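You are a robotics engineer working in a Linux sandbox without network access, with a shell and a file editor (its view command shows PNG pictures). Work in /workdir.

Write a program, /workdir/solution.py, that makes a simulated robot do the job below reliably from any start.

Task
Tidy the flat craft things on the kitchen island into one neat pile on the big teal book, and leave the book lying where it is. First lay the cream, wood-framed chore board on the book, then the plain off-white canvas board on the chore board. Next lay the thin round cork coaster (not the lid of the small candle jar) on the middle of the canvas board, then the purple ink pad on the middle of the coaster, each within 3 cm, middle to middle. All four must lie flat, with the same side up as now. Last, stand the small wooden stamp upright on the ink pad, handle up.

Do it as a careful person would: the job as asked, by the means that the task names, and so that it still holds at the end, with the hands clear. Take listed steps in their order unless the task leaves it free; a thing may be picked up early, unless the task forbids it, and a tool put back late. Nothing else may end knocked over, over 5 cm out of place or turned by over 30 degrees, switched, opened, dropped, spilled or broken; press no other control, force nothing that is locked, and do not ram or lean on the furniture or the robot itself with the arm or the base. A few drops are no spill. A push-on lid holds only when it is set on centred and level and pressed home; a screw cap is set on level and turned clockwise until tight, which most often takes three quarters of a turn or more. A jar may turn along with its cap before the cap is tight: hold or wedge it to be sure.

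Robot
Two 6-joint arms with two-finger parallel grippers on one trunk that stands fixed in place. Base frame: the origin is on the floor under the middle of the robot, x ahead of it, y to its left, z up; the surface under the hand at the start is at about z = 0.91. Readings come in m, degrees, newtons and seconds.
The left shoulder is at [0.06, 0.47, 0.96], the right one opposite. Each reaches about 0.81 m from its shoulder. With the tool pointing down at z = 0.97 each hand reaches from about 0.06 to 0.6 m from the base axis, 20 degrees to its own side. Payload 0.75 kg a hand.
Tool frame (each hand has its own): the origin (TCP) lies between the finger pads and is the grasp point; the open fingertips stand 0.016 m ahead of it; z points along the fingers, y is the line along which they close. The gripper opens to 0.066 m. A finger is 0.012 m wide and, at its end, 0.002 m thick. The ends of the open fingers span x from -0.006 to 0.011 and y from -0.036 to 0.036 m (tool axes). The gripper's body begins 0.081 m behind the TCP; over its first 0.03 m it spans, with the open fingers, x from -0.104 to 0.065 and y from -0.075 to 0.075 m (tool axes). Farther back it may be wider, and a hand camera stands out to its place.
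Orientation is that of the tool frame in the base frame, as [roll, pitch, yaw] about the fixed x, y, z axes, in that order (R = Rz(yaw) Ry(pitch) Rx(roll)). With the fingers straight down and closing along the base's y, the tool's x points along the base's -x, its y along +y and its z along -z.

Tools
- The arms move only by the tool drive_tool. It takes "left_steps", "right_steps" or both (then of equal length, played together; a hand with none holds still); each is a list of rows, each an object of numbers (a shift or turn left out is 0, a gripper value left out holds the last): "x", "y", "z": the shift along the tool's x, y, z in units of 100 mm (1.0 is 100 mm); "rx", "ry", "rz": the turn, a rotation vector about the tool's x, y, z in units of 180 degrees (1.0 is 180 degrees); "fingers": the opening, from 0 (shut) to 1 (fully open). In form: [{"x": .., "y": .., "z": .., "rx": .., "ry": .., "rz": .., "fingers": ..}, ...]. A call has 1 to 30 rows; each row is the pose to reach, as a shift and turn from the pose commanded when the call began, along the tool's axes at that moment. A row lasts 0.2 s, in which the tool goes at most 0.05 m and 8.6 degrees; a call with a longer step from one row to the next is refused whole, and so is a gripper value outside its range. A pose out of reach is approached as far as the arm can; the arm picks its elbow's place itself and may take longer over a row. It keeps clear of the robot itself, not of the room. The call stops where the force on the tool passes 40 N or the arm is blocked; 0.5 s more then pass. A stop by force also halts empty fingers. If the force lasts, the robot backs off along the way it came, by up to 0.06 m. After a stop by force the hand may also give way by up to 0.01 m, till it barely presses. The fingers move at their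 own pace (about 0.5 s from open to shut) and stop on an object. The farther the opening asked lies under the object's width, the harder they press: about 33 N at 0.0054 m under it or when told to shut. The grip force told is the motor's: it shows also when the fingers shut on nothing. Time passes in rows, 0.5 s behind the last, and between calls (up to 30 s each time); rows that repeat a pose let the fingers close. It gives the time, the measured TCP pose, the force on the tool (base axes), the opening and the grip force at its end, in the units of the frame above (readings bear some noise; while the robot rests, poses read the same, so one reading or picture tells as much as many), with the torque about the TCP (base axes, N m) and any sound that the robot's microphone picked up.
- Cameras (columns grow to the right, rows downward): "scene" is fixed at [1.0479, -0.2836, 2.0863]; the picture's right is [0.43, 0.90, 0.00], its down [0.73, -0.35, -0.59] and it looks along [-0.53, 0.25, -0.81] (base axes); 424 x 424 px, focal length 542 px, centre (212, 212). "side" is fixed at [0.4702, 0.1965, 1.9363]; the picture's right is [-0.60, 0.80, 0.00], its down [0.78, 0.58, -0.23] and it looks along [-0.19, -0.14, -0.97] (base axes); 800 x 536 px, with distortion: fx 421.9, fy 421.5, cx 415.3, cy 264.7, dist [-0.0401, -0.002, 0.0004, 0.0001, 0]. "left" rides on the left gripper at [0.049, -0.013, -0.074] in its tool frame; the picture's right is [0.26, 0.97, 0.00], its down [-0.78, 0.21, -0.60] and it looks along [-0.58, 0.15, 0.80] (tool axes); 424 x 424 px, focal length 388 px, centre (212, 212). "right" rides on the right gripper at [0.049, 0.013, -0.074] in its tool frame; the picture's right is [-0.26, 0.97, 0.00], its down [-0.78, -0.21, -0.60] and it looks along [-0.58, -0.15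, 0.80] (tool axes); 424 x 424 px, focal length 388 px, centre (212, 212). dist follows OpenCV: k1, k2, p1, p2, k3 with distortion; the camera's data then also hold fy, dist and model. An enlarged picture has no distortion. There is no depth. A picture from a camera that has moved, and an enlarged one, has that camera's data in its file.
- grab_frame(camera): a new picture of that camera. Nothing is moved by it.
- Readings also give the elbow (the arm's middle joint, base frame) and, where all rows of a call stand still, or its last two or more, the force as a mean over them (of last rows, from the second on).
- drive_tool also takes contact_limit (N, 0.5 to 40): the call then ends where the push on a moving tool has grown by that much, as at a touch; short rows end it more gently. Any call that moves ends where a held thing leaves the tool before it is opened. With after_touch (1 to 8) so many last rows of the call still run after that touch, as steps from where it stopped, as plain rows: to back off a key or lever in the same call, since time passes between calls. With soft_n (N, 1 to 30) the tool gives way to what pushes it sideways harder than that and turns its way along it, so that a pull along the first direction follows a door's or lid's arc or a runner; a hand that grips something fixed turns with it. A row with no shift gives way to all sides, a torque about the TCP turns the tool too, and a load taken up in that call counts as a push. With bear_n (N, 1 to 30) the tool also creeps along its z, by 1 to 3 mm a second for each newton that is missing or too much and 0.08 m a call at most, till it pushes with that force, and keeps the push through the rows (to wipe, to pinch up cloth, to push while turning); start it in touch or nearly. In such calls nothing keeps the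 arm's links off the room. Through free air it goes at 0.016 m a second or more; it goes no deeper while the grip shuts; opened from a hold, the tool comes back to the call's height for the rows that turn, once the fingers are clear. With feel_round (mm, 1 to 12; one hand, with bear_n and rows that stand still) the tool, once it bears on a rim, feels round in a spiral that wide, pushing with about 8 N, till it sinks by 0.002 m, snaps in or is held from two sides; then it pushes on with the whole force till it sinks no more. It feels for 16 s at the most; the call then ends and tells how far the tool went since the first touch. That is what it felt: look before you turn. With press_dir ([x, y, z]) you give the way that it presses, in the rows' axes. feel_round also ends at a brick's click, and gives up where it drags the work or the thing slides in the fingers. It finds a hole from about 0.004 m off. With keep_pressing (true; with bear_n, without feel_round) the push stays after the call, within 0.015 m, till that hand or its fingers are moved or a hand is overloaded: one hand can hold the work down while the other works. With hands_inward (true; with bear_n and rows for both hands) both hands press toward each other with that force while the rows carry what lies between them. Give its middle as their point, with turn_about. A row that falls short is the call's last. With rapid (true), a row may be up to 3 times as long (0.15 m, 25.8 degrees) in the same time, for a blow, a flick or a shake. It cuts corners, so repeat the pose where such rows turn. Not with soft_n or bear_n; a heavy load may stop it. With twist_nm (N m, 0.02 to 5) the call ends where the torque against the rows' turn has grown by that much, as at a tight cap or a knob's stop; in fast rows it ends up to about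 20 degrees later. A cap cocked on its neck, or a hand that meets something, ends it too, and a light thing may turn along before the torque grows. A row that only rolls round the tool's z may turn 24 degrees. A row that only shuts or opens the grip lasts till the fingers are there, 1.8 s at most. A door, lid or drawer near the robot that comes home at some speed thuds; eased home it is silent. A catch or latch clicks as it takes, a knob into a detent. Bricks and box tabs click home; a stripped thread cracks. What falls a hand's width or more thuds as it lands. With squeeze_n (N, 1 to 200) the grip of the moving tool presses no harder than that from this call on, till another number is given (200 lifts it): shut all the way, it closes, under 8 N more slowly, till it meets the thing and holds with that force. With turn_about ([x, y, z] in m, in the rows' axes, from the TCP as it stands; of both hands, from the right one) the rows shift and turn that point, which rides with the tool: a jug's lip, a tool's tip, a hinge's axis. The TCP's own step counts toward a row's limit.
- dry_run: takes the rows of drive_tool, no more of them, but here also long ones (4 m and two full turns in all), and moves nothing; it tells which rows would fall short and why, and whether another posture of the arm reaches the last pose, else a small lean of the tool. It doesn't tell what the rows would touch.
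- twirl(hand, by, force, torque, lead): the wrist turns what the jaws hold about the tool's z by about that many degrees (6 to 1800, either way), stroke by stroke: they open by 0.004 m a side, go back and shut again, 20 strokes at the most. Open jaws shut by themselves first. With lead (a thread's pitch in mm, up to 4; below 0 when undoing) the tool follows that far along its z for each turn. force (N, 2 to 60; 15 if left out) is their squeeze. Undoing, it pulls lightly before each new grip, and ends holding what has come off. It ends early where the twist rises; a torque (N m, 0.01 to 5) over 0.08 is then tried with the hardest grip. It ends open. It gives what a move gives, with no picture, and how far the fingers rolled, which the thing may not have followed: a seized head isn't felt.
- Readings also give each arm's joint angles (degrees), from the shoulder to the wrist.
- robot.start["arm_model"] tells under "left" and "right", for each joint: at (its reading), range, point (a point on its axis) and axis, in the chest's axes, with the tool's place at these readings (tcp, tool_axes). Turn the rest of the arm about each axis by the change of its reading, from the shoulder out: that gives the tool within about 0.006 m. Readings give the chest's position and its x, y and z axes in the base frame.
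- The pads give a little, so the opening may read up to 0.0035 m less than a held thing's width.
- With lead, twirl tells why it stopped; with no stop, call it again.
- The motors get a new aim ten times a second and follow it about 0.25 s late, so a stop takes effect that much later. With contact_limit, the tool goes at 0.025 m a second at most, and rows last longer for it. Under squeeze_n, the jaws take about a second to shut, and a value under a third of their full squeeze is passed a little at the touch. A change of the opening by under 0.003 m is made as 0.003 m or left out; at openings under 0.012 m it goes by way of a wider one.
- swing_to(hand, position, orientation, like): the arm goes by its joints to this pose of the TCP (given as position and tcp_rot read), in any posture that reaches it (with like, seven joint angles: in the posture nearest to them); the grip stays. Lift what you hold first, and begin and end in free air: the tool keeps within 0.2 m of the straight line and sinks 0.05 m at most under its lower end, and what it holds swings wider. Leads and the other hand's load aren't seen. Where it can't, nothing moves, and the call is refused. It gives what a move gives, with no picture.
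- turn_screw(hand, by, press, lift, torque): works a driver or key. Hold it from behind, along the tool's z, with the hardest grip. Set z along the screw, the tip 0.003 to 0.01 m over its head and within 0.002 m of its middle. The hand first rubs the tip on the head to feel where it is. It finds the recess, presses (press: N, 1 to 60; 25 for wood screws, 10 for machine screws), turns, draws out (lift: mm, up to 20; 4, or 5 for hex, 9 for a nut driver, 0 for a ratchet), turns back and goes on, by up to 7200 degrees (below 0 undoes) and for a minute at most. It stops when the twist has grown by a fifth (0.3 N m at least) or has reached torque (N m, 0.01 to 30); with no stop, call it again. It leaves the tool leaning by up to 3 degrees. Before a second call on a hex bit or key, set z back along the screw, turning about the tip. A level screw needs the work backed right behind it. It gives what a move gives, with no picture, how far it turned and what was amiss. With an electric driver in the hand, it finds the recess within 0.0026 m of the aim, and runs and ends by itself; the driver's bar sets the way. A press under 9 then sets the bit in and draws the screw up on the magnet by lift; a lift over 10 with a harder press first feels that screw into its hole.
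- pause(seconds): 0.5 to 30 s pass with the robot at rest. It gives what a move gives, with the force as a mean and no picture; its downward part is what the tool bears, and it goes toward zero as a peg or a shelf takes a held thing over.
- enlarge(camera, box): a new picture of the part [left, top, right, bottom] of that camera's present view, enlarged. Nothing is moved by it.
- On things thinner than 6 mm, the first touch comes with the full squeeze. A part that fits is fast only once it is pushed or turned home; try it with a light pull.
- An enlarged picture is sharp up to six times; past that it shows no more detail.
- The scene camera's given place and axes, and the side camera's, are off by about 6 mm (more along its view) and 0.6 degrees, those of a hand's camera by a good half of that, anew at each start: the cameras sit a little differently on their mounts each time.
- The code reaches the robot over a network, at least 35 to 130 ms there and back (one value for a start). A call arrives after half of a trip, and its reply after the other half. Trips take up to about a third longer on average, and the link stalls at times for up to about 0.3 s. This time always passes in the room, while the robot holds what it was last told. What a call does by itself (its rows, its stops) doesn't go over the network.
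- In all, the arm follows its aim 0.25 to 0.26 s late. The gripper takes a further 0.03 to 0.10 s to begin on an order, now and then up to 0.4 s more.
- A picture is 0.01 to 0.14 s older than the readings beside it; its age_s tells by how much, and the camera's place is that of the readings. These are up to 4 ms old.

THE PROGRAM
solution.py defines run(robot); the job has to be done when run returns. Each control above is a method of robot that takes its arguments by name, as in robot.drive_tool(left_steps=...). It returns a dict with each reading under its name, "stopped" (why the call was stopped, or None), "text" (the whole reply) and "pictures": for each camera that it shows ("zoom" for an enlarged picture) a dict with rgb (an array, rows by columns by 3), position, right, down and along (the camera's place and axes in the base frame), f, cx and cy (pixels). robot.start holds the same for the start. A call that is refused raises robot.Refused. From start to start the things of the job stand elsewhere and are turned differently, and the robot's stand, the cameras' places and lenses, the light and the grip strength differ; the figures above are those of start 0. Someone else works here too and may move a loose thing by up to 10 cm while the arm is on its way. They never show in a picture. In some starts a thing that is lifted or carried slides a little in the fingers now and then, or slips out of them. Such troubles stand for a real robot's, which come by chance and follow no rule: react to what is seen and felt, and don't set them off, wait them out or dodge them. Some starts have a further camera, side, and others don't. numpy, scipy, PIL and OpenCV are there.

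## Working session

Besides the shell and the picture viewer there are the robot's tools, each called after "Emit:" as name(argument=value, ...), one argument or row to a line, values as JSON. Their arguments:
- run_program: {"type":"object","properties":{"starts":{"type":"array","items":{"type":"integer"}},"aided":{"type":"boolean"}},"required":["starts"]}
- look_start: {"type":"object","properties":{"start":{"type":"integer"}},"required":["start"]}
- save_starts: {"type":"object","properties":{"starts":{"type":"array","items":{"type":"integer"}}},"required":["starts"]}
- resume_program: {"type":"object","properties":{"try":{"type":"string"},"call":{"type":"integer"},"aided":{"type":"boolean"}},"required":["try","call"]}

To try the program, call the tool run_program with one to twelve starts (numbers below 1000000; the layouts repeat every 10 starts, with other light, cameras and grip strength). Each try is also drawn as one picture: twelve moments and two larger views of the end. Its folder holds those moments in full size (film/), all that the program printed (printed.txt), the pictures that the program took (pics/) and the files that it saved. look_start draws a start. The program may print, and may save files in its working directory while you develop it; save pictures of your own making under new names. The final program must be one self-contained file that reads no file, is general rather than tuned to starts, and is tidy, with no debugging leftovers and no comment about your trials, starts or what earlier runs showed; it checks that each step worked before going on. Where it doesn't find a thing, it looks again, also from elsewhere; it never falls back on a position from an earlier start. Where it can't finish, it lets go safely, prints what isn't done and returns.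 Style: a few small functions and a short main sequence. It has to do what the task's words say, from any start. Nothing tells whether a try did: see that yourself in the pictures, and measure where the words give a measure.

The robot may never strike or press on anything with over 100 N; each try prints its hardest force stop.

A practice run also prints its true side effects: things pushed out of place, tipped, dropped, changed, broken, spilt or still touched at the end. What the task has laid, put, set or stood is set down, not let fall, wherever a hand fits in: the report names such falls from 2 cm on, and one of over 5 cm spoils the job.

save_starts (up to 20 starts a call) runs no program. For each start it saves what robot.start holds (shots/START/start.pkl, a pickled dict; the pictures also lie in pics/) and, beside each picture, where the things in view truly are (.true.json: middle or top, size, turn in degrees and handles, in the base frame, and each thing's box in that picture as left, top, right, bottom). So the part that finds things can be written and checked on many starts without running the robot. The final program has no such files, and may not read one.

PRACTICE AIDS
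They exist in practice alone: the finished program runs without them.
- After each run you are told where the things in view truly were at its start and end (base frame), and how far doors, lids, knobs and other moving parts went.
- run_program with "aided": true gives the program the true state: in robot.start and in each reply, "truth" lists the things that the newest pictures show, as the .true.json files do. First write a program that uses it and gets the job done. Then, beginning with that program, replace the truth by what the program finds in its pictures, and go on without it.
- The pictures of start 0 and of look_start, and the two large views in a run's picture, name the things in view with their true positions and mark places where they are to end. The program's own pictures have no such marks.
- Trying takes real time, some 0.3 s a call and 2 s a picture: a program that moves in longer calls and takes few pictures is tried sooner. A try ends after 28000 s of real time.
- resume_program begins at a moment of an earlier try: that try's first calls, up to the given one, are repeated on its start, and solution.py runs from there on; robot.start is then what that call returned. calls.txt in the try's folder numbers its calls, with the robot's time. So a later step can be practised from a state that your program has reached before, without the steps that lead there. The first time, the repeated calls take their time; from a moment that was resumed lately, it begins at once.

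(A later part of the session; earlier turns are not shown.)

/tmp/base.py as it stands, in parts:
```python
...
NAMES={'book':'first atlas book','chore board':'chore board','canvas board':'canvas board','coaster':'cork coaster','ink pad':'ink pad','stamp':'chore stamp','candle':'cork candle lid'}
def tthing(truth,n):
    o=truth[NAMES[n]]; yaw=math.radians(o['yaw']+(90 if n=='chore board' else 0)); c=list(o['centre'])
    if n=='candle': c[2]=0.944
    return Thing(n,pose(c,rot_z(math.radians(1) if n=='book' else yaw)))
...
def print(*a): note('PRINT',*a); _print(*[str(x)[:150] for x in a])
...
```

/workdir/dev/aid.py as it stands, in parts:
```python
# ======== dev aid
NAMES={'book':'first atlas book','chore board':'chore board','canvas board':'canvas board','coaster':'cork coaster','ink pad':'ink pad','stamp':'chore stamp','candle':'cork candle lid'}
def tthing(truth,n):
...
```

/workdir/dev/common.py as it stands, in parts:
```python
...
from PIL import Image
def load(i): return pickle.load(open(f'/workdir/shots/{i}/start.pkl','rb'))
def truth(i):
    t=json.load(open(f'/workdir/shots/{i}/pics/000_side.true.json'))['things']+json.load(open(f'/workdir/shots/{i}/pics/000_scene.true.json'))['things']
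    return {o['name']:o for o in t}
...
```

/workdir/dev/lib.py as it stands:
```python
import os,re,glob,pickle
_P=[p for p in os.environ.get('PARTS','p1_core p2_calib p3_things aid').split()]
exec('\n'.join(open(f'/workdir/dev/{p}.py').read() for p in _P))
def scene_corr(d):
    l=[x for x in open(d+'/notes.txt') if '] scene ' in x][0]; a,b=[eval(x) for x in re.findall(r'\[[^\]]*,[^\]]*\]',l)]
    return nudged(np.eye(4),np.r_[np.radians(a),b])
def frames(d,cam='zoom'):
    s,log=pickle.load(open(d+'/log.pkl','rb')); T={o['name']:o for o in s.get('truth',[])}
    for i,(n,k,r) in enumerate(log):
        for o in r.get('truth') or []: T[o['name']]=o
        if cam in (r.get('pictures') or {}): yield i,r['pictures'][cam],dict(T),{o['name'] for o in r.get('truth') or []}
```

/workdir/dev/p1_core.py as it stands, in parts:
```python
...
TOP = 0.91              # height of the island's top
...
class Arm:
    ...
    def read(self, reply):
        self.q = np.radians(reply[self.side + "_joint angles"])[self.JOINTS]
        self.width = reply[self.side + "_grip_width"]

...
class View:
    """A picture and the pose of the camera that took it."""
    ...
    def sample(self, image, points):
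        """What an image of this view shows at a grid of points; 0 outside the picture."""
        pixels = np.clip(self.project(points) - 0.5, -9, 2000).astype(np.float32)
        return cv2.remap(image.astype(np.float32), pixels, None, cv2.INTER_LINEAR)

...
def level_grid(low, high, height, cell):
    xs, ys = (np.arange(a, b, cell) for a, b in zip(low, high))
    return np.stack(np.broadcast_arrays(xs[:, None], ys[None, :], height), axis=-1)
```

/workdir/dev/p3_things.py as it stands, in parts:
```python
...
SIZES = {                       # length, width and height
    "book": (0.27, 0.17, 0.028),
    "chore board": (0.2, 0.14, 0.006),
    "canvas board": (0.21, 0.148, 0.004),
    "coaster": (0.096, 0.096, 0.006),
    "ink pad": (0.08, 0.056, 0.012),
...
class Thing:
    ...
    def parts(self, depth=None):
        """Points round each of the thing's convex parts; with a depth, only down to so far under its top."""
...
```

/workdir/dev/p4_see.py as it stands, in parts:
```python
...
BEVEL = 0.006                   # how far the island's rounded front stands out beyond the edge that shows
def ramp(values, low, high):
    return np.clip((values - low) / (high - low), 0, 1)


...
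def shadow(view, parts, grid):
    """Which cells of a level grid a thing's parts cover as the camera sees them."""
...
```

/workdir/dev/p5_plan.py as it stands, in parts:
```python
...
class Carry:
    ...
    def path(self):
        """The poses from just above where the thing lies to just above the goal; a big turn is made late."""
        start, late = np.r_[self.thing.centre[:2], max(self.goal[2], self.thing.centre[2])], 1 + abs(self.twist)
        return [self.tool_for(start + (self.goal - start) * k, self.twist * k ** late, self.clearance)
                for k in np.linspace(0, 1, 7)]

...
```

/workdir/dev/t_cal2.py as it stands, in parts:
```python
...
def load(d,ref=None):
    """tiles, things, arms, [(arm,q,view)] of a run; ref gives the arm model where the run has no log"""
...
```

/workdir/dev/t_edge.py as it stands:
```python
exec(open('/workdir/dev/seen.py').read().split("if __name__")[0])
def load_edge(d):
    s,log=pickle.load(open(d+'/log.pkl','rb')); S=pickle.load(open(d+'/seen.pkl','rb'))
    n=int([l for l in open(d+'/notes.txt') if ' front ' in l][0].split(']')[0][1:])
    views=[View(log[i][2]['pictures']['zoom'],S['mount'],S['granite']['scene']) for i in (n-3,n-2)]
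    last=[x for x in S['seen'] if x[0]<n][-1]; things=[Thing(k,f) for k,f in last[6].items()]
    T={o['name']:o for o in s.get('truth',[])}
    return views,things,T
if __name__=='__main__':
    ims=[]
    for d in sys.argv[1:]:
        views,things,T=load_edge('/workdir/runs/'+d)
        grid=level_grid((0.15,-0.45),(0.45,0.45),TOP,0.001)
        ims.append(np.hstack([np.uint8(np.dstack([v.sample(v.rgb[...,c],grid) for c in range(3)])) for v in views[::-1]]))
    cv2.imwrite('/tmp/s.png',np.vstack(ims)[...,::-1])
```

View /tmp/s.png

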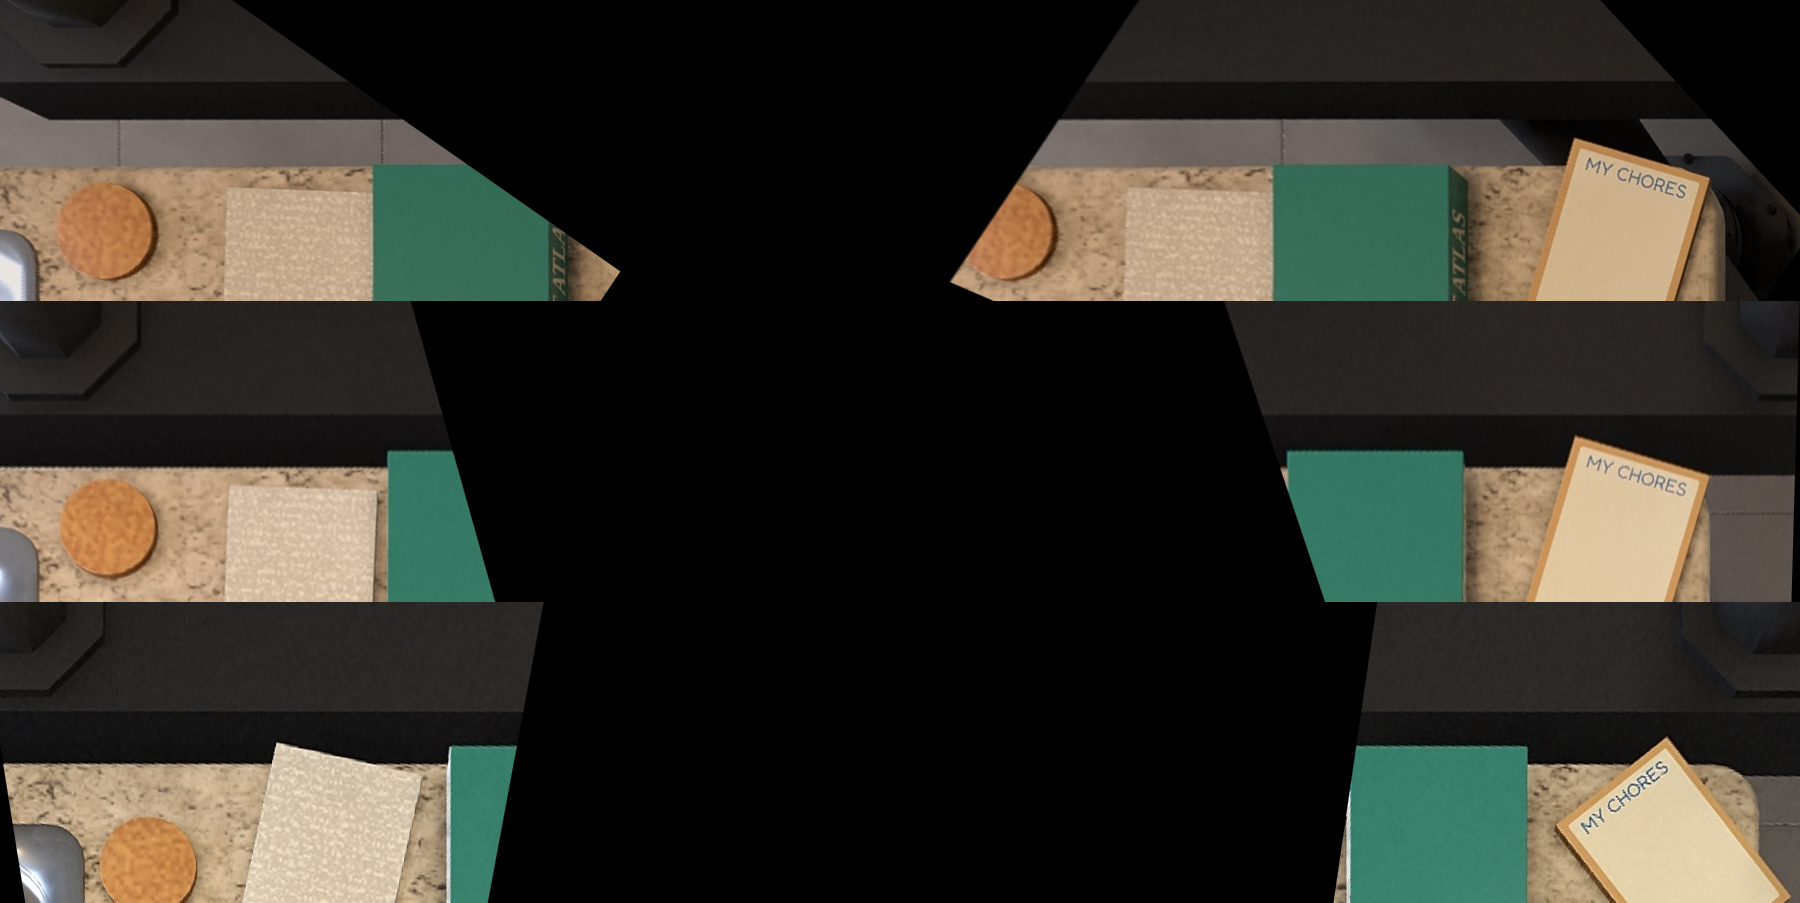

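```bash
cd /workdir && python3 dev/seen.py 022_start83 45 42 252 258 277 279; ls shots | wc -l; ls shots | tr '\n' ' '; du -sh runs; df -h /workdir | tail -1; ls -d runs/*/log.pkl | wc -l; nproc
```

```text
20
0 1 10 11 12 13 14 15 16 17 18 19 2 3 4 5 6 7 8 9 8.2G	runs
/dev/vda        252G  9.9G   72G  13% /
75
2Traceback (most recent call last):
  File "/workdir/dev/seen.py", line 36, in <module>
    else: ps.append(panel(load_run(d)[int(a)]))
                          ~~~~~~~~~~~^^^^^^^^
KeyError: 45
```

View /tmp/s.png

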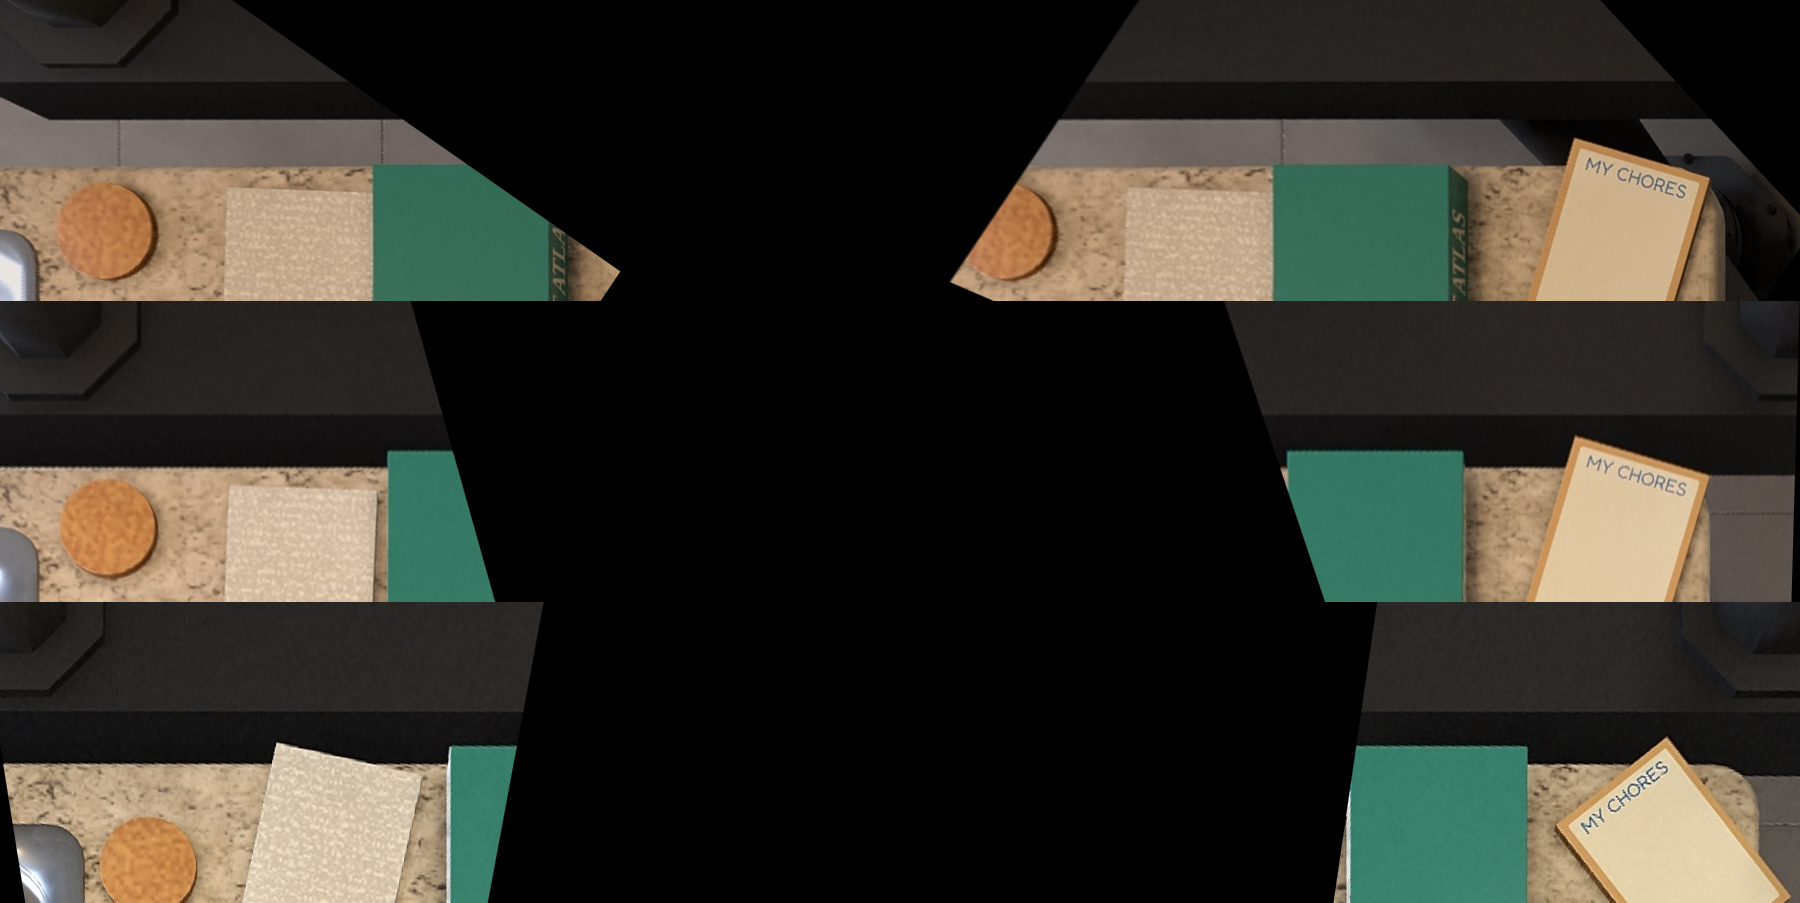

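```bash
cd /workdir && python3 dev/seen.py 022_start83 72 69 252 258 277 279
```

```text
(no output)
```

View /tmp/s.png

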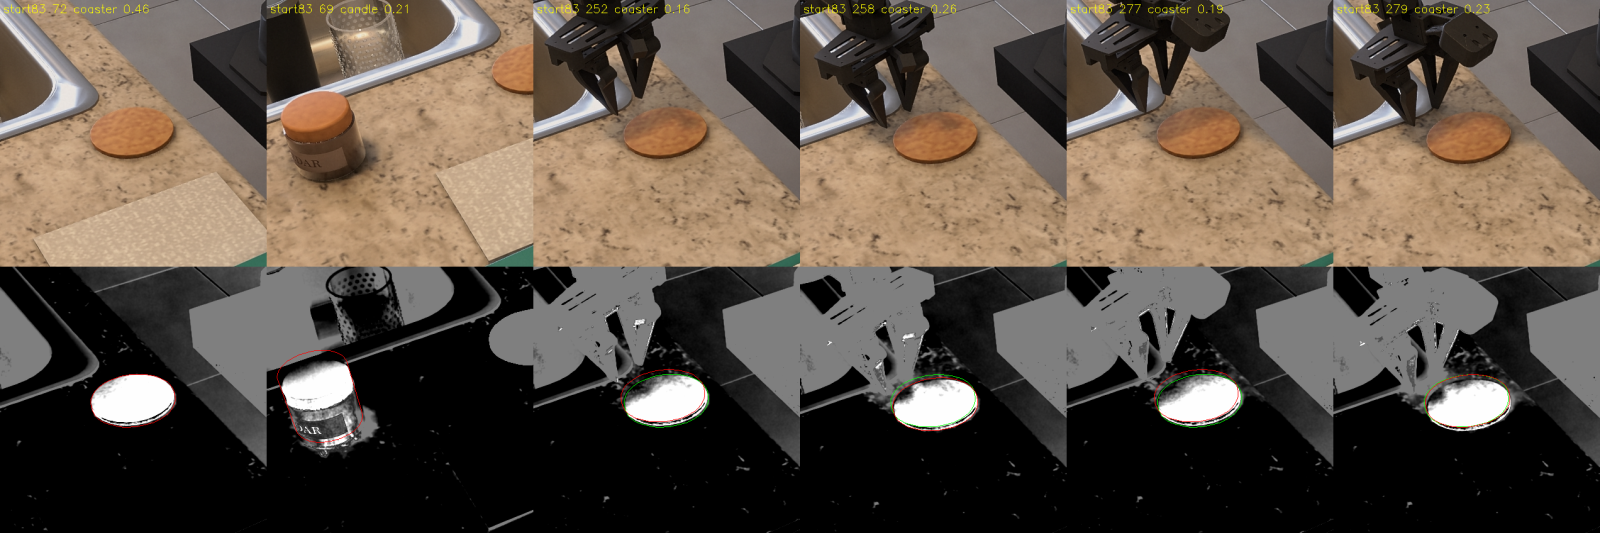

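Emit:
save_starts(
  starts=[100,101,102,103,104,105,106,107,108,109,110,111,112,113,114,115,116,117,118,119],
)

```text
shots/100: start.pkl, pics/000_scene.true.json, pics/000_right.true.json, pics/000_left.true.json, pics/000_side.true.json
shots/101: start.pkl, pics/000_scene.true.json, pics/000_right.true.json, pics/000_left.true.json, pics/000_side.true.json
shots/102: start.pkl, pics/000_scene.true.json, pics/000_right.true.json, pics/000_left.true.json, pics/000_side.true.json
shots/103: start.pkl, pics/000_scene.true.json, pics/000_right.true.json, pics/000_left.true.json, pics/000_side.true.json
shots/104: start.pkl, pics/000_scene.true.json, pics/000_right.true.json, pics/000_left.true.json, pics/000_side.true.json
shots/105: start.pkl, pics/000_scene.true.json, pics/000_right.true.json, pics/000_left.true.json, pics/000_side.true.json
shots/106: start.pkl, pics/000_scene.true.json, pics/000_right.true.json, pics/000_left.true.json, pics/000_side.true.json
shots/107: start.pkl, pics/000_scene.true.json, pics/000_right.true.json, pics/000_left.true.json, pics/000_side.true.json
shots/108: start.pkl, pics/000_scene.true.json, pics/000_right.true.json, pics/000_left.true.json, pics/000_side.true.json
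shots/109: start.pkl, pics/000_scene.true.json, pics/000_right.true.json, pics/000_left.true.json, pics/000_side.true.json
shots/110: start.pkl, pics/000_scene.true.json, pics/000_right.true.json, pics/000_left.true.json, pics/000_side.true.json
shots/111: start.pkl, pics/000_scene.true.json, pics/000_right.true.json, pics/000_left.true.json, pics/000_side.true.json
shots/112: start.pkl, pics/000_scene.true.json, pics/000_right.true.json, pics/000_left.true.json, pics/000_side.true.json
shots/113: start.pkl, pics/000_scene.true.json, pics/000_right.true.json, pics/000_left.true.json, pics/000_side.true.json
shots/114: start.pkl, pics/000_scene.true.json, pics/000_right.true.json, pics/000_left.true.json, pics/000_side.true.json
shots/115: start.pkl, pics/000_scene.true.json, pics/000_right.true.json, pics/000_left.true.json, pics/000_side.true.json
shots/116: start.pkl, pics/000_scene.true.json, pics/000_right.true.json, pics/000_left.true.json, pics/000_side.true.json
shots/117: start.pkl, pics/000_scene.true.json, pics/000_right.true.json, pics/000_left.true.json, pics/000_side.true.json
shots/118: start.pkl, pics/000_scene.true.json, pics/000_right.true.json, pics/000_left.true.json, pics/000_side.true.json
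shots/119: start.pkl, pics/000_scene.true.json, pics/000_right.true.json, pics/000_left.true.json, pics/000_side.true.json
```

```bash
cd /workdir && python3 - <<'EOF'
import glob,json,numpy as np
seen={}
for f in sorted(glob.glob('runs/*/pics/000_scene.json')):
    s=int(f.split('start')[1].split('/')[0]); j=json.load(open(f)); seen[s]=j
print(len(seen))
for s,j in sorted(seen.items()):
    p=np.array(j['position']); a=np.array(j['along']); print(s,p.round(2).tolist(),'elev',int(np.degrees(np.arcsin(-a[2]))),'az',int(np.degrees(np.arctan2(-a[1],-a[0]))),'f',int(j['f']),end=' | ')
EOF
```

```text
73
0 [1.05, -0.28, 2.09] elev 53 az -25 f 541 | 1 [0.81, 0.52, 1.67] elev 46 az 47 f 432 | 2 [1.11, 0.15, 1.56] elev 37 az 9 f 433 | 3 [1.16, -0.33, 1.5] elev 30 az -20 f 420 | 6 [1.04, 0.31, 1.65] elev 45 az 20 f 413 | 8 [1.15, -0.21, 1.57] elev 33 az -17 f 368 | 9 [1.12, -0.08, 1.62] elev 41 az -4 f 386 | 10 [0.96, -0.62, 2.05] elev 49 az -44 f 488 | 11 [0.85, -0.32, 1.8] elev 55 az -32 f 342 | 12 [0.76, -0.41, 1.75] elev 52 az -44 f 331 | 14 [0.95, -0.41, 1.68] elev 42 az -33 f 338 | 15 [1.18, -0.23, 2.03] elev 48 az -15 f 545 | 16 [0.92, -0.63, 1.56] elev 34 az -45 f 347 | 17 [1.27, 0.06, 1.52] elev 31 az 2 f 455 | 18 [0.91, -0.36, 1.74] elev 48 az -34 f 337 | 20 [0.9, -0.17, 1.78] elev 51 az -20 f 348 | 21 [0.67, 0.53, 1.74] elev 51 az 58 f 414 | 22 [1.13, -0.18, 1.52] elev 31 az -16 f 381 | 23 [0.94, 0.43, 1.64] elev 42 az 35 f 490 | 24 [1.14, -0.17, 1.59] elev 35 az -14 f 392 | 25 [1.0, 0.43, 1.65] elev 42 az 26 f 494 | 26 [0.9, 0.41, 1.78] elev 52 az 31 f 431 | 27 [1.12, 0.18, 1.71] elev 46 az 11 f 452 | 28 [0.93, 0.48, 1.68] elev 47 az 36 f 486 | 29 [0.79, 0.45, 1.73] elev 51 az 43 f 410 | 30 [1.01, -0.19, 1.68] elev 43 az -19 f 368 | 31 [1.05, 0.06, 1.7] elev 48 az 7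 f 408 | 32 [0.71, -0.5, 1.79] elev 53 az -52 f 364 | 33 [0.76, 0.4, 1.79] elev 54 az 41 f 446 | 34 [0.74, 0.57, 1.75] elev 50 az 48 f 460 | 35 [1.15, -0.06, 1.57] elev 35 az -2 f 351 | 36 [1.18, -0.21, 1.58] elev 33 az -14 f 322 | 37 [1.16, 0.46, 1.51] elev 32 az 26 f 457 | 38 [1.11, -0.15, 1.69] elev 41 az -10 f 331 | 39 [0.76, 0.44, 1.75] elev 53 az 44 f 405 | 40 [1.12, -0.27, 1.5] elev 29 az -22 f 374 | 41 [0.98, 0.33, 1.67] elev 46 az 28 f 421 | 42 [0.72, 0.54, 1.71] elev 51 az 49 f 431 | 44 [1.03, -0.45, 1.54] elev 33 az -32 f 344 | 48 [0.98, 0.08, 1.8] elev 54 az 4 f 410 | 49 [0.71, -0.52, 1.75] elev 53 az -55 f 353 | 50 [1.03, 0.25, 1.62] elev 43 az 19 f 448 | 51 [0.71, 0.41, 1.8] elev 57 az 49 f 407 | 52 [0.89, 0.6, 1.52] elev 36 az 43 f 481 | 53 [1.19, -0.13, 1.54] elev 35 az -7 f 427 | 54 [1.08, -0.29, 1.61] elev 36 az -25 f 388 | 55 [1.15, -0.11, 1.56] elev 33 az -11 f 426 | 56 [0.74, -0.49, 1.69] elev 49 az -52 f 347 | 57 [0.75, -0.64, 1.62] elev 41 az -57 f 374 | 58 [0.79, -0.58, 1.65] elev 44 az -51 f 349 | 59 [0.89, -0.64, 1.51] elev 35 az -49 f 353 | 60 [1.11, -0.13, 1.56] elev 35 az -12 f 376 | 61 [1.07, 0.25, 1.63] elev 43 az 20 f 412 | 62 [0.74, 0.54, 1.7] elev 50 az 48 f 435 | 63 [1.09, 0.2, 1.64] elev 43 az 16 f 453 | 64 [1.18, -0.07, 1.57] elev 35 az -3 f 355 | 65 [1.16, 0.46, 2.0] elev 48 az 25 f 582 | 66 [1.05, -0.07, 1.77] elev 47 az -6 f 327 | 67 [1.16, -0.1, 1.66] elev 40 az -9 f 431 | 68 [0.89, 0.51, 1.68] elev 46 az 40 f 438 | 69 [1.02, -0.13, 1.73] elev 48 az -10 f 377 | 72 [1.13, -0.0, 1.55] elev 36 az -3 f 395 | 75 [0.9, -0.03, 1.84] elev 56 az 0 f 350 | 80 [1.0, -0.06, 1.74] elev 49 az -2 f 335 | 81 [0.68, -0.54, 1.76] elev 54 az -57 f 365 | 82 [0.94, -0.25, 1.72] elev 47 az -28 f 381 | 83 [0.75, 0.61, 1.62] elev 41 az 56 f 467 | 84 [1.19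, 0.1, 2.08] elev 53 az 8 f 525 | 85 [0.78, 0.61, 1.69] elev 44 az 48 f 497 | 86 [0.79, -0.41, 1.84] elev 54 az -46 f 377 | 87 [0.59, -0.66, 1.67] elev 46 az -69 f 404 | 88 [1.06, 0.03, 1.74] elev 48 az 2 f 356 | 89 [0.97, 0.39, 1.64] elev 44 az 32 f 447 | 
```

```bash
cd /workdir && ls shots | wc -l && tail -3 solution.py | cut -c1-80 && cat > dev/cams.py <<'EOF'
import glob,json,sys,numpy as np
rows=[]
for f in glob.glob('/workdir/shots/*/pics/000_scene.json'):
    s=int(f.split('/')[3]); j=json.load(open(f)); a=np.array(j['along']); p=np.array(j['position'])
    if s>=100: rows.append((int(np.degrees(np.arctan2(-a[1],-a[0]))),int(np.degrees(np.arcsin(-a[2]))),s,p.round(2).tolist()))
for r in sorted(rows): print(f'{r[2]}: az {r[0]} el {r[1]}',end=' | ')
EOF
python3 dev/cams.py
```

```text
40
    if _REC.old: _print('\n'.join(l[:200] for l in _LINES if int(l[1:l.index(']'
    _pk.dump((_REC.start,_REC.log),open('log.pkl','wb'))
    if _BENCH: b=_BENCH[0]; _pk.dump(dict(seen=_SEEN,mount=b.mount,granite=b.gra
118: az -68 el 35 | 101: az -61 el 48 | 107: az -51 el 56 | 105: az -26 el 36 | 108: az -23 el 43 | 114: az -18 el 45 | 109: az -5 el 49 | 102: az -4 el 31 | 116: az 1 el 42 | 115: az 4 el 44 | 110: az 7 el 40 | 113: az 10 el 35 | 104: az 14 el 50 | 103: az 23 el 45 | 119: az 24 el 47 | 106: az 32 el 47 | 112: az 39 el 58 | 111: az 40 el 51 | 117: az 41 el 49 | 100: az 43 el 58 | 
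```

Emit:
save_starts(
  starts=[120,121,122,123,124,125,126,127,128,129,130,131,132,133,134,135,136,137,138,139],
)

```text
shots/120: start.pkl, pics/000_scene.true.json, pics/000_right.true.json, pics/000_left.true.json, pics/000_side.true.json
shots/121: start.pkl, pics/000_scene.true.json, pics/000_right.true.json, pics/000_left.true.json, pics/000_side.true.json
shots/122: start.pkl, pics/000_scene.true.json, pics/000_right.true.json, pics/000_left.true.json, pics/000_side.true.json
shots/123: start.pkl, pics/000_scene.true.json, pics/000_right.true.json, pics/000_left.true.json, pics/000_side.true.json
shots/124: start.pkl, pics/000_scene.true.json, pics/000_right.true.json, pics/000_left.true.json, pics/000_side.true.json
shots/125: start.pkl, pics/000_scene.true.json, pics/000_right.true.json, pics/000_left.true.json, pics/000_side.true.json
shots/126: start.pkl, pics/000_scene.true.json, pics/000_right.true.json, pics/000_left.true.json, pics/000_side.true.json
shots/127: start.pkl, pics/000_scene.true.json, pics/000_right.true.json, pics/000_left.true.json, pics/000_side.true.json
shots/128: start.pkl, pics/000_scene.true.json, pics/000_right.true.json, pics/000_left.true.json, pics/000_side.true.json
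shots/129: start.pkl, pics/000_scene.true.json, pics/000_right.true.json, pics/000_left.true.json, pics/000_side.true.json
shots/130: start.pkl, pics/000_scene.true.json, pics/000_right.true.json, pics/000_left.true.json, pics/000_side.true.json
shots/131: start.pkl, pics/000_scene.true.json, pics/000_right.true.json, pics/000_left.true.json, pics/000_side.true.json
shots/132: start.pkl, pics/000_scene.true.json, pics/000_right.true.json, pics/000_left.true.json, pics/000_side.true.json
shots/133: start.pkl, pics/000_scene.true.json, pics/000_right.true.json, pics/000_left.true.json, pics/000_side.true.json
shots/134: start.pkl, pics/000_scene.true.json, pics/000_right.true.json, pics/000_left.true.json, pics/000_side.true.json
shots/135: start.pkl, pics/000_scene.true.json, pics/000_right.true.json, pics/000_left.true.json, pics/000_side.true.json
shots/136: start.pkl, pics/000_scene.true.json, pics/000_right.true.json, pics/000_left.true.json, pics/000_side.true.json
shots/137: start.pkl, pics/000_scene.true.json, pics/000_right.true.json, pics/000_left.true.json, pics/000_side.true.json
shots/138: start.pkl, pics/000_scene.true.json, pics/000_right.true.json, pics/000_left.true.json, pics/000_side.true.json
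shots/139: start.pkl, pics/000_scene.true.json, pics/000_right.true.json, pics/000_left.true.json, pics/000_side.true.json
```

Emit:
save_starts(
  starts=[140,141,142,143,144,145,146,147,148,149,150,151,152,153,154,155,156,157,158,159],
)

```text
shots/140: start.pkl, pics/000_scene.true.json, pics/000_right.true.json, pics/000_left.true.json, pics/000_side.true.json
shots/141: start.pkl, pics/000_scene.true.json, pics/000_right.true.json, pics/000_left.true.json, pics/000_side.true.json
shots/142: start.pkl, pics/000_scene.true.json, pics/000_right.true.json, pics/000_left.true.json, pics/000_side.true.json
shots/143: start.pkl, pics/000_scene.true.json, pics/000_right.true.json, pics/000_left.true.json, pics/000_side.true.json
shots/144: start.pkl, pics/000_scene.true.json, pics/000_right.true.json, pics/000_left.true.json, pics/000_side.true.json
shots/145: start.pkl, pics/000_scene.true.json, pics/000_right.true.json, pics/000_left.true.json, pics/000_side.true.json
shots/146: start.pkl, pics/000_scene.true.json, pics/000_right.true.json, pics/000_left.true.json, pics/000_side.true.json
shots/147: start.pkl, pics/000_scene.true.json, pics/000_right.true.json, pics/000_left.true.json, pics/000_side.true.json
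shots/148: start.pkl, pics/000_scene.true.json, pics/000_right.true.json, pics/000_left.true.json, pics/000_side.true.json
shots/149: start.pkl, pics/000_scene.true.json, pics/000_right.true.json, pics/000_left.true.json, pics/000_side.true.json
shots/150: start.pkl, pics/000_scene.true.json, pics/000_right.true.json, pics/000_left.true.json, pics/000_side.true.json
shots/151: start.pkl, pics/000_scene.true.json, pics/000_right.true.json, pics/000_left.true.json, pics/000_side.true.json
shots/152: start.pkl, pics/000_scene.true.json, pics/000_right.true.json, pics/000_left.true.json, pics/000_side.true.json
shots/153: start.pkl, pics/000_scene.true.json, pics/000_right.true.json, pics/000_left.true.json, pics/000_side.true.json
shots/154: start.pkl, pics/000_scene.true.json, pics/000_right.true.json, pics/000_left.true.json, pics/000_side.true.json
shots/155: start.pkl, pics/000_scene.true.json, pics/000_right.true.json, pics/000_left.true.json, pics/000_side.true.json
shots/156: start.pkl, pics/000_scene.true.json, pics/000_right.true.json, pics/000_left.true.json, pics/000_side.true.json
shots/157: start.pkl, pics/000_scene.true.json, pics/000_right.true.json, pics/000_left.true.json, pics/000_side.true.json
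shots/158: start.pkl, pics/000_scene.true.json, pics/000_right.true.json, pics/000_left.true.json, pics/000_side.true.json
shots/159: start.pkl, pics/000_scene.true.json, pics/000_right.true.json, pics/000_left.true.json, pics/000_side.true.json
```

Emit:
save_starts(
  starts=[160,161,162,163,164,165,166,167,168,169,170,171,172,173,174,175,176,177,178,179],
)

```text
shots/160: start.pkl, pics/000_scene.true.json, pics/000_right.true.json, pics/000_left.true.json, pics/000_side.true.json
shots/161: start.pkl, pics/000_scene.true.json, pics/000_right.true.json, pics/000_left.true.json, pics/000_side.true.json
shots/162: start.pkl, pics/000_scene.true.json, pics/000_right.true.json, pics/000_left.true.json, pics/000_side.true.json
shots/163: start.pkl, pics/000_scene.true.json, pics/000_right.true.json, pics/000_left.true.json, pics/000_side.true.json
shots/164: start.pkl, pics/000_scene.true.json, pics/000_right.true.json, pics/000_left.true.json, pics/000_side.true.json
shots/165: start.pkl, pics/000_scene.true.json, pics/000_right.true.json, pics/000_left.true.json, pics/000_side.true.json
shots/166: start.pkl, pics/000_scene.true.json, pics/000_right.true.json, pics/000_left.true.json, pics/000_side.true.json
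shots/167: start.pkl, pics/000_scene.true.json, pics/000_right.true.json, pics/000_left.true.json, pics/000_side.true.json
shots/168: start.pkl, pics/000_scene.true.json, pics/000_right.true.json, pics/000_left.true.json, pics/000_side.true.json
shots/169: start.pkl, pics/000_scene.true.json, pics/000_right.true.json, pics/000_left.true.json, pics/000_side.true.json
shots/170: start.pkl, pics/000_scene.true.json, pics/000_right.true.json, pics/000_left.true.json, pics/000_side.true.json
shots/171: start.pkl, pics/000_scene.true.json, pics/000_right.true.json, pics/000_left.true.json, pics/000_side.true.json
shots/172: start.pkl, pics/000_scene.true.json, pics/000_right.true.json, pics/000_left.true.json, pics/000_side.true.json
shots/173: start.pkl, pics/000_scene.true.json, pics/000_right.true.json, pics/000_left.true.json, pics/000_side.true.json
shots/174: start.pkl, pics/000_scene.true.json, pics/000_right.true.json, pics/000_left.true.json, pics/000_side.true.json
shots/175: start.pkl, pics/000_scene.true.json, pics/000_right.true.json, pics/000_left.true.json, pics/000_side.true.json
shots/176: start.pkl, pics/000_scene.true.json, pics/000_right.true.json, pics/000_left.true.json, pics/000_side.true.json
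shots/177: start.pkl, pics/000_scene.true.json, pics/000_right.true.json, pics/000_left.true.json, pics/000_side.true.json
shots/178: start.pkl, pics/000_scene.true.json, pics/000_right.true.json, pics/000_left.true.json, pics/000_side.true.json
shots/179: start.pkl, pics/000_scene.true.json, pics/000_right.true.json, pics/000_left.true.json, pics/000_side.true.json
```

Emit:
save_starts(
  starts=[180,181,182,183,184,185,186,187,188,189,190,191,192,193,194,195,196,197,198,199],
)

```text
shots/180: start.pkl, pics/000_scene.true.json, pics/000_right.true.json, pics/000_left.true.json, pics/000_side.true.json
shots/181: start.pkl, pics/000_scene.true.json, pics/000_right.true.json, pics/000_left.true.json, pics/000_side.true.json
shots/182: start.pkl, pics/000_scene.true.json, pics/000_right.true.json, pics/000_left.true.json, pics/000_side.true.json
shots/183: start.pkl, pics/000_scene.true.json, pics/000_right.true.json, pics/000_left.true.json, pics/000_side.true.json
shots/184: start.pkl, pics/000_scene.true.json, pics/000_right.true.json, pics/000_left.true.json, pics/000_side.true.json
shots/185: start.pkl, pics/000_scene.true.json, pics/000_right.true.json, pics/000_left.true.json, pics/000_side.true.json
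shots/186: start.pkl, pics/000_scene.true.json, pics/000_right.true.json, pics/000_left.true.json, pics/000_side.true.json
shots/187: start.pkl, pics/000_scene.true.json, pics/000_right.true.json, pics/000_left.true.json, pics/000_side.true.json
shots/188: start.pkl, pics/000_scene.true.json, pics/000_right.true.json, pics/000_left.true.json, pics/000_side.true.json
shots/189: start.pkl, pics/000_scene.true.json, pics/000_right.true.json, pics/000_left.true.json, pics/000_side.true.json
shots/190: start.pkl, pics/000_scene.true.json, pics/000_right.true.json, pics/000_left.true.json, pics/000_side.true.json
shots/191: start.pkl, pics/000_scene.true.json, pics/000_right.true.json, pics/000_left.true.json, pics/000_side.true.json
shots/192: start.pkl, pics/000_scene.true.json, pics/000_right.true.json, pics/000_left.true.json, pics/000_side.true.json
shots/193: start.pkl, pics/000_scene.true.json, pics/000_right.true.json, pics/000_left.true.json, pics/000_side.true.json
shots/194: start.pkl, pics/000_scene.true.json, pics/000_right.true.json, pics/000_left.true.json, pics/000_side.true.json
shots/195: start.pkl, pics/000_scene.true.json, pics/000_right.true.json, pics/000_left.true.json, pics/000_side.true.json
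shots/196: start.pkl, pics/000_scene.true.json, pics/000_right.true.json, pics/000_left.true.json, pics/000_side.true.json
shots/197: start.pkl, pics/000_scene.true.json, pics/000_right.true.json, pics/000_left.true.json, pics/000_side.true.json
shots/198: start.pkl, pics/000_scene.true.json, pics/000_right.true.json, pics/000_left.true.json, pics/000_side.true.json
shots/199: start.pkl, pics/000_scene.true.json, pics/000_right.true.json, pics/000_left.true.json, pics/000_side.true.json
```

```bash
cd /workdir && python3 dev/cams.py; echo; python3 - <<'EOF'
import cv2,glob,json,numpy as np
rows=[]
for f in glob.glob('/workdir/shots/*/pics/000_scene.json'):
    s=int(f.split('/')[3]); j=json.load(open(f)); a=np.array(j['along'])
    if s>=100: rows.append((np.degrees(np.arctan2(-a[1],-a[0])),s))
rows.sort(); pick=[s for _,s in rows[:16]+rows[-16:]]
ims=[]
for s in pick:
    im=cv2.resize(cv2.imread(f'/workdir/shots/{s}/pics/000_scene.png'),(225,225),interpolation=cv2.INTER_AREA); cv2.putText(im,str(s),(4,16),0,.6,(0,255,255),2); ims.append(im)
cv2.imwrite('/tmp/s.png',np.vstack([np.hstack(ims[i:i+8]) for i in range(0,32,8)]))
EOF
```

```text
196: az -72 el 46 | 126: az -69 el 49 | 118: az -68 el 35 | 136: az -67 el 48 | 173: az -65 el 52 | 132: az -64 el 37 | 101: az -61 el 48 | 162: az -58 el 35 | 138: az -52 el 49 | 107: az -51 el 56 | 150: az -50 el 52 | 182: az -50 el 55 | 144: az -43 el 38 | 134: az -42 el 47 | 155: az -42 el 52 | 133: az -40 el 42 | 125: az -35 el 48 | 124: az -35 el 55 | 127: az -33 el 31 | 123: az -32 el 44 | 141: az -32 el 44 | 172: az -32 el 45 | 149: az -29 el 33 | 148: az -28 el 45 | 160: az -28 el 54 | 128: az -26 el 32 | 105: az -26 el 36 | 157: az -26 el 41 | 156: az -26 el 50 | 108: az -23 el 43 | 192: az -23 el 53 | 114: az -18 el 45 |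 161: az -17 el 47 | 178: az -16 el 34 | 193: az -11 el 34 | 179: az -11 el 40 | 187: az -11 el 45 | 171: az -9 el 50 | 109: az -5 el 49 | 102: az -4 el 31 | 181: az -2 el 53 | 183: az -1 el 36 | 198: az -1 el 43 | 175: az 0 el 35 | 166: az 0 el 43 | 135: az 1 el 40 | 116: az 1 el 42 | 170: az 1 el 42 | 130: az 2 el 32 | 115: az 4 el 44 | 165: az 5 el 39 | 146: az 5 el 50 | 177: az 6 el 43 | 110: az 7 el 40 | 194: az 7 el 50 | 195: az 8 el 46 | 113: az 10 el 35 | 145: az 10 el 40 | 153: az 11 el 32 | 104: az 14 el 50 | 186: az 15 el 43 | 129: az 15 el 48 | 158: az 16 el 50 | 169: az 16 el 50 | 139: az 19 el 45 | 167: az 21 el 32 | 197: az 21 el 39 | 174: az 21 el 51 | 121: az 22 el 47 | 159: az 23 el 42 | 103: az 23 el 45 | 119: az 24 el 47 | 188: az 29 el 36 | 184: az 29 el 43 | 163: az 30 el 41 | 147: az 30 el 53 | 176: az 30 el 57 | 190: az 31 el 46 | 106: az 32 el 47 | 199: az 32 el 55 | 164: az 33 el 35 | 185: az 33 el 38 | 137: az 35 el 38 | 131: az 37 el 35 | 180: az 37 el 60 | 151: az 38 el 46 | 112: az 39 el 58 | 111: az 40 el 51 | 117: az 41 el 49 | 122: az 41 el 51 | 154: az 42 el 54 | 100: az 43 el 58 | 189: az 44 el 46 | 140: az 44 el 57 | 152: az 45 el 48 | 143: az 47 el 55 | 168: az 49 el 45 | 120: az 54 el 55 | 142: az 56 el 49 | 191: az 60 el 37 | 
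```

View /tmp/s.png

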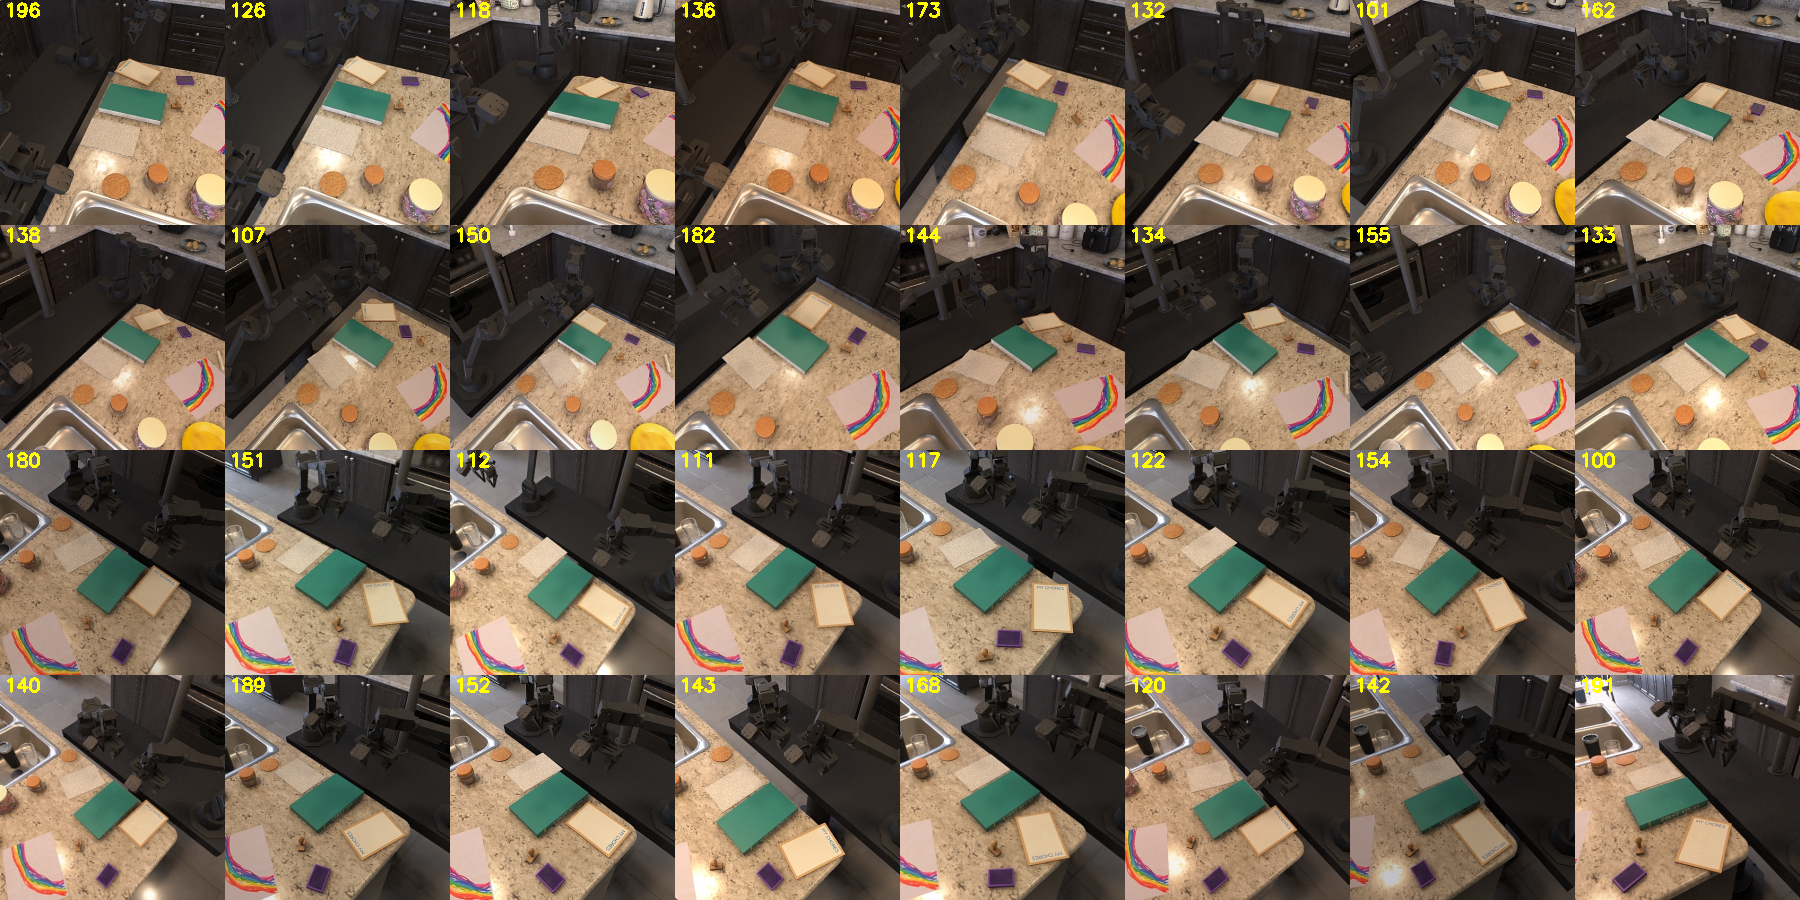

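```bash
cd /workdir && cat dev/t_re.py; cat > dev/t_edge2.py <<'EOF'
exec(open('/workdir/dev/t_edge.py').read().split("if __name__")[0])
def edge2(views,things,mode):
    grid = level_grid((0.18, -0.38), (0.42, 0.42), TOP, 0.001)
    rise = 0
    for view in views:
        unseen = view.sample(np.ones(view.rgb.shape[:2]), grid) < 1
        hidden = unseen + sum(shadow(view, thing.parts(), grid) for thing in things)
        bare = cv2.dilate(np.float32(hidden), np.ones((9, 9))) == 0
        warm = view.sample(view.rgb @ [1, 0, -0.8], grid)
        if mode:
            usual=np.median(warm[-60:][bare[-60:]])
            warm=ramp(warm/usual,*mode)
        rise = rise + bare * np.gradient(warm, axis=0)
    fits = []
    for slope in np.arange(-0.03, 0.031, 0.003):
        shear = np.array([[1, 0, 0], [-slope, 1, -1000 * slope * grid[0, 0, 1]]])
        sums = cv2.warpAffine(rise, shear, rise.shape[::-1]).sum(axis=1)
        k=sums.argmax(); o=sums.copy(); o[max(0,k-10):k+11]=0
        fits.append((sums.max(), slope, grid[k, 0, 0] - BEVEL,o.max()/sums.max()))
    return max(fits)[1:]
cases=[]
for d in sorted(glob.glob('/workdir/runs/*/seen.pkl')):
    d=os.path.dirname(d)
    try: views,things,T=load_edge(d)
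    except Exception as e: continue
    if 'first atlas book' in T: cases.append((d[-11:],views,things,T['first atlas book']['centre'][0]))
nrun=len(cases)
import json
for d in sorted(glob.glob('/workdir/shots/*')):
    s=pickle.load(open(d+'/start.pkl','rb')); J=json.load(open(d+'/pics/000_scene.true.json')); J=J if isinstance(J,list) else J.get('things',J)
    T={o['name']:o for o in J}
    things=[tthing(T,n) for n in SIZES if NAMES[n] in T]
    cases.append((d[-3:],[View(s['pictures']['scene'])],things,T['first atlas book']['centre'][0]))
print(nrun,len(cases))
for mode in (None,(0.4,0.7),(0.45,0.75),(0.5,0.8)):
    R=[(n,*edge2(v,t,mode),x) for n,v,t,x in cases]
    for nm,part in(('runs',R[:nrun]),('shots',R[nrun:])):
        e=np.array([r[2]-r[4] for r in part])*1000; sl=np.array([r[1] for r in part])
        print(mode,nm,'edge-book',np.percentile(e,[0,5,50,95,100]).round(),'slope sd',sl.std().round(4),'worst ratios',[(r[0],round(float(r[3]),2),round((r[2]-r[4])*1000)) for r in sorted(part,key=lambda r:-r[3])[:5]])
EOF
python3 dev/t_edge2.py
```

```text
# re-run the matcher on logged sightings: t_re.py runs...
exec(open('/workdir/dev/seen.py').read().split("if __name__")[0])
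import collections
np.set_printoptions(precision=1,suppress=True,linewidth=200)
R=collections.defaultdict(list); ALL=[]
for d in sys.argv[1:]:
    C=load_run(d); off=collections.defaultdict(list)
    for c in C.values():
        if 'hand' in c['tag']: continue
        n=c['thing'].name; T=c['truth']
        if NAMES[n] not in T: continue
        t=tthing(T,n); v=c['view']; held='held' in c['tag']
        g=c['guess'] or c['thing']
        if apart(g.centre,t.centre)>.1: continue
        oth=[o for o in c['others']]
        s,f=locate(v,g,oth,0.03 if held else 0.11,18 if c['guess'] else 90,held)
        cov=any(o.covers(g) for o in oth)
        m=np.zeros((424,424),np.uint8); cv2.fillConvexPoly(m,cv2.convexHull(np.int32(v.project(np.concatenate(f.parts())))),1); m=cv2.dilate(m,np.ones((15,15)))
        s2=0
        if c['tag']=='check' and c['i']%3==0:
            rgb=v.rgb; v.rgb=rgb*(1-m[...,None]); s2=locate(v,g,oth)[0]; v.rgb=rgb
        R[n,c['tag'],cov].append((s,s2,np.r_[(f.centre-t.centre)*1000,0 if t.round else math.degrees(wrap(f.yaw-t.yaw,math.pi))],d[-2:],c['i']))
for k in sorted(R):
    O=R[k]; E=np.array([o[2] for o in O]); S=np.array([o[0] for o in O]); bad=(np.linalg.norm(E[:,:3],axis=1)>11)&(S>.12)
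    print(str(k).ljust(48),len(O),'score',np.percentile(S*100,[0,10,50]).round(),'false',round(100*max(o[1] for o in O)),'mean',E[~bad].mean(0),'sd',E[~bad].std(0),[(o[3],o[4],round(float(o[0]),2),o[2].round().tolist()) for o,b in zip(O,bad) if b][:3])Traceback (most recent call last):
  File "/workdir/dev/t_edge2.py", line 1, in <module>
    exec(open('/workdir/dev/t_edge.py').read().split("if __name__")[0])
    ~~~~^^^^^^^^^^^^^^^^^^^^^^^^^^^^^^^^^^^^^^^^^^^^^^^^^^^^^^^^^^^^^^^
  File "<string>", line 1
    exec(open('/workdir/dev/seen.py').read().split("
                                                   ^
SyntaxError: unterminated string literal (detected at line 1)
```

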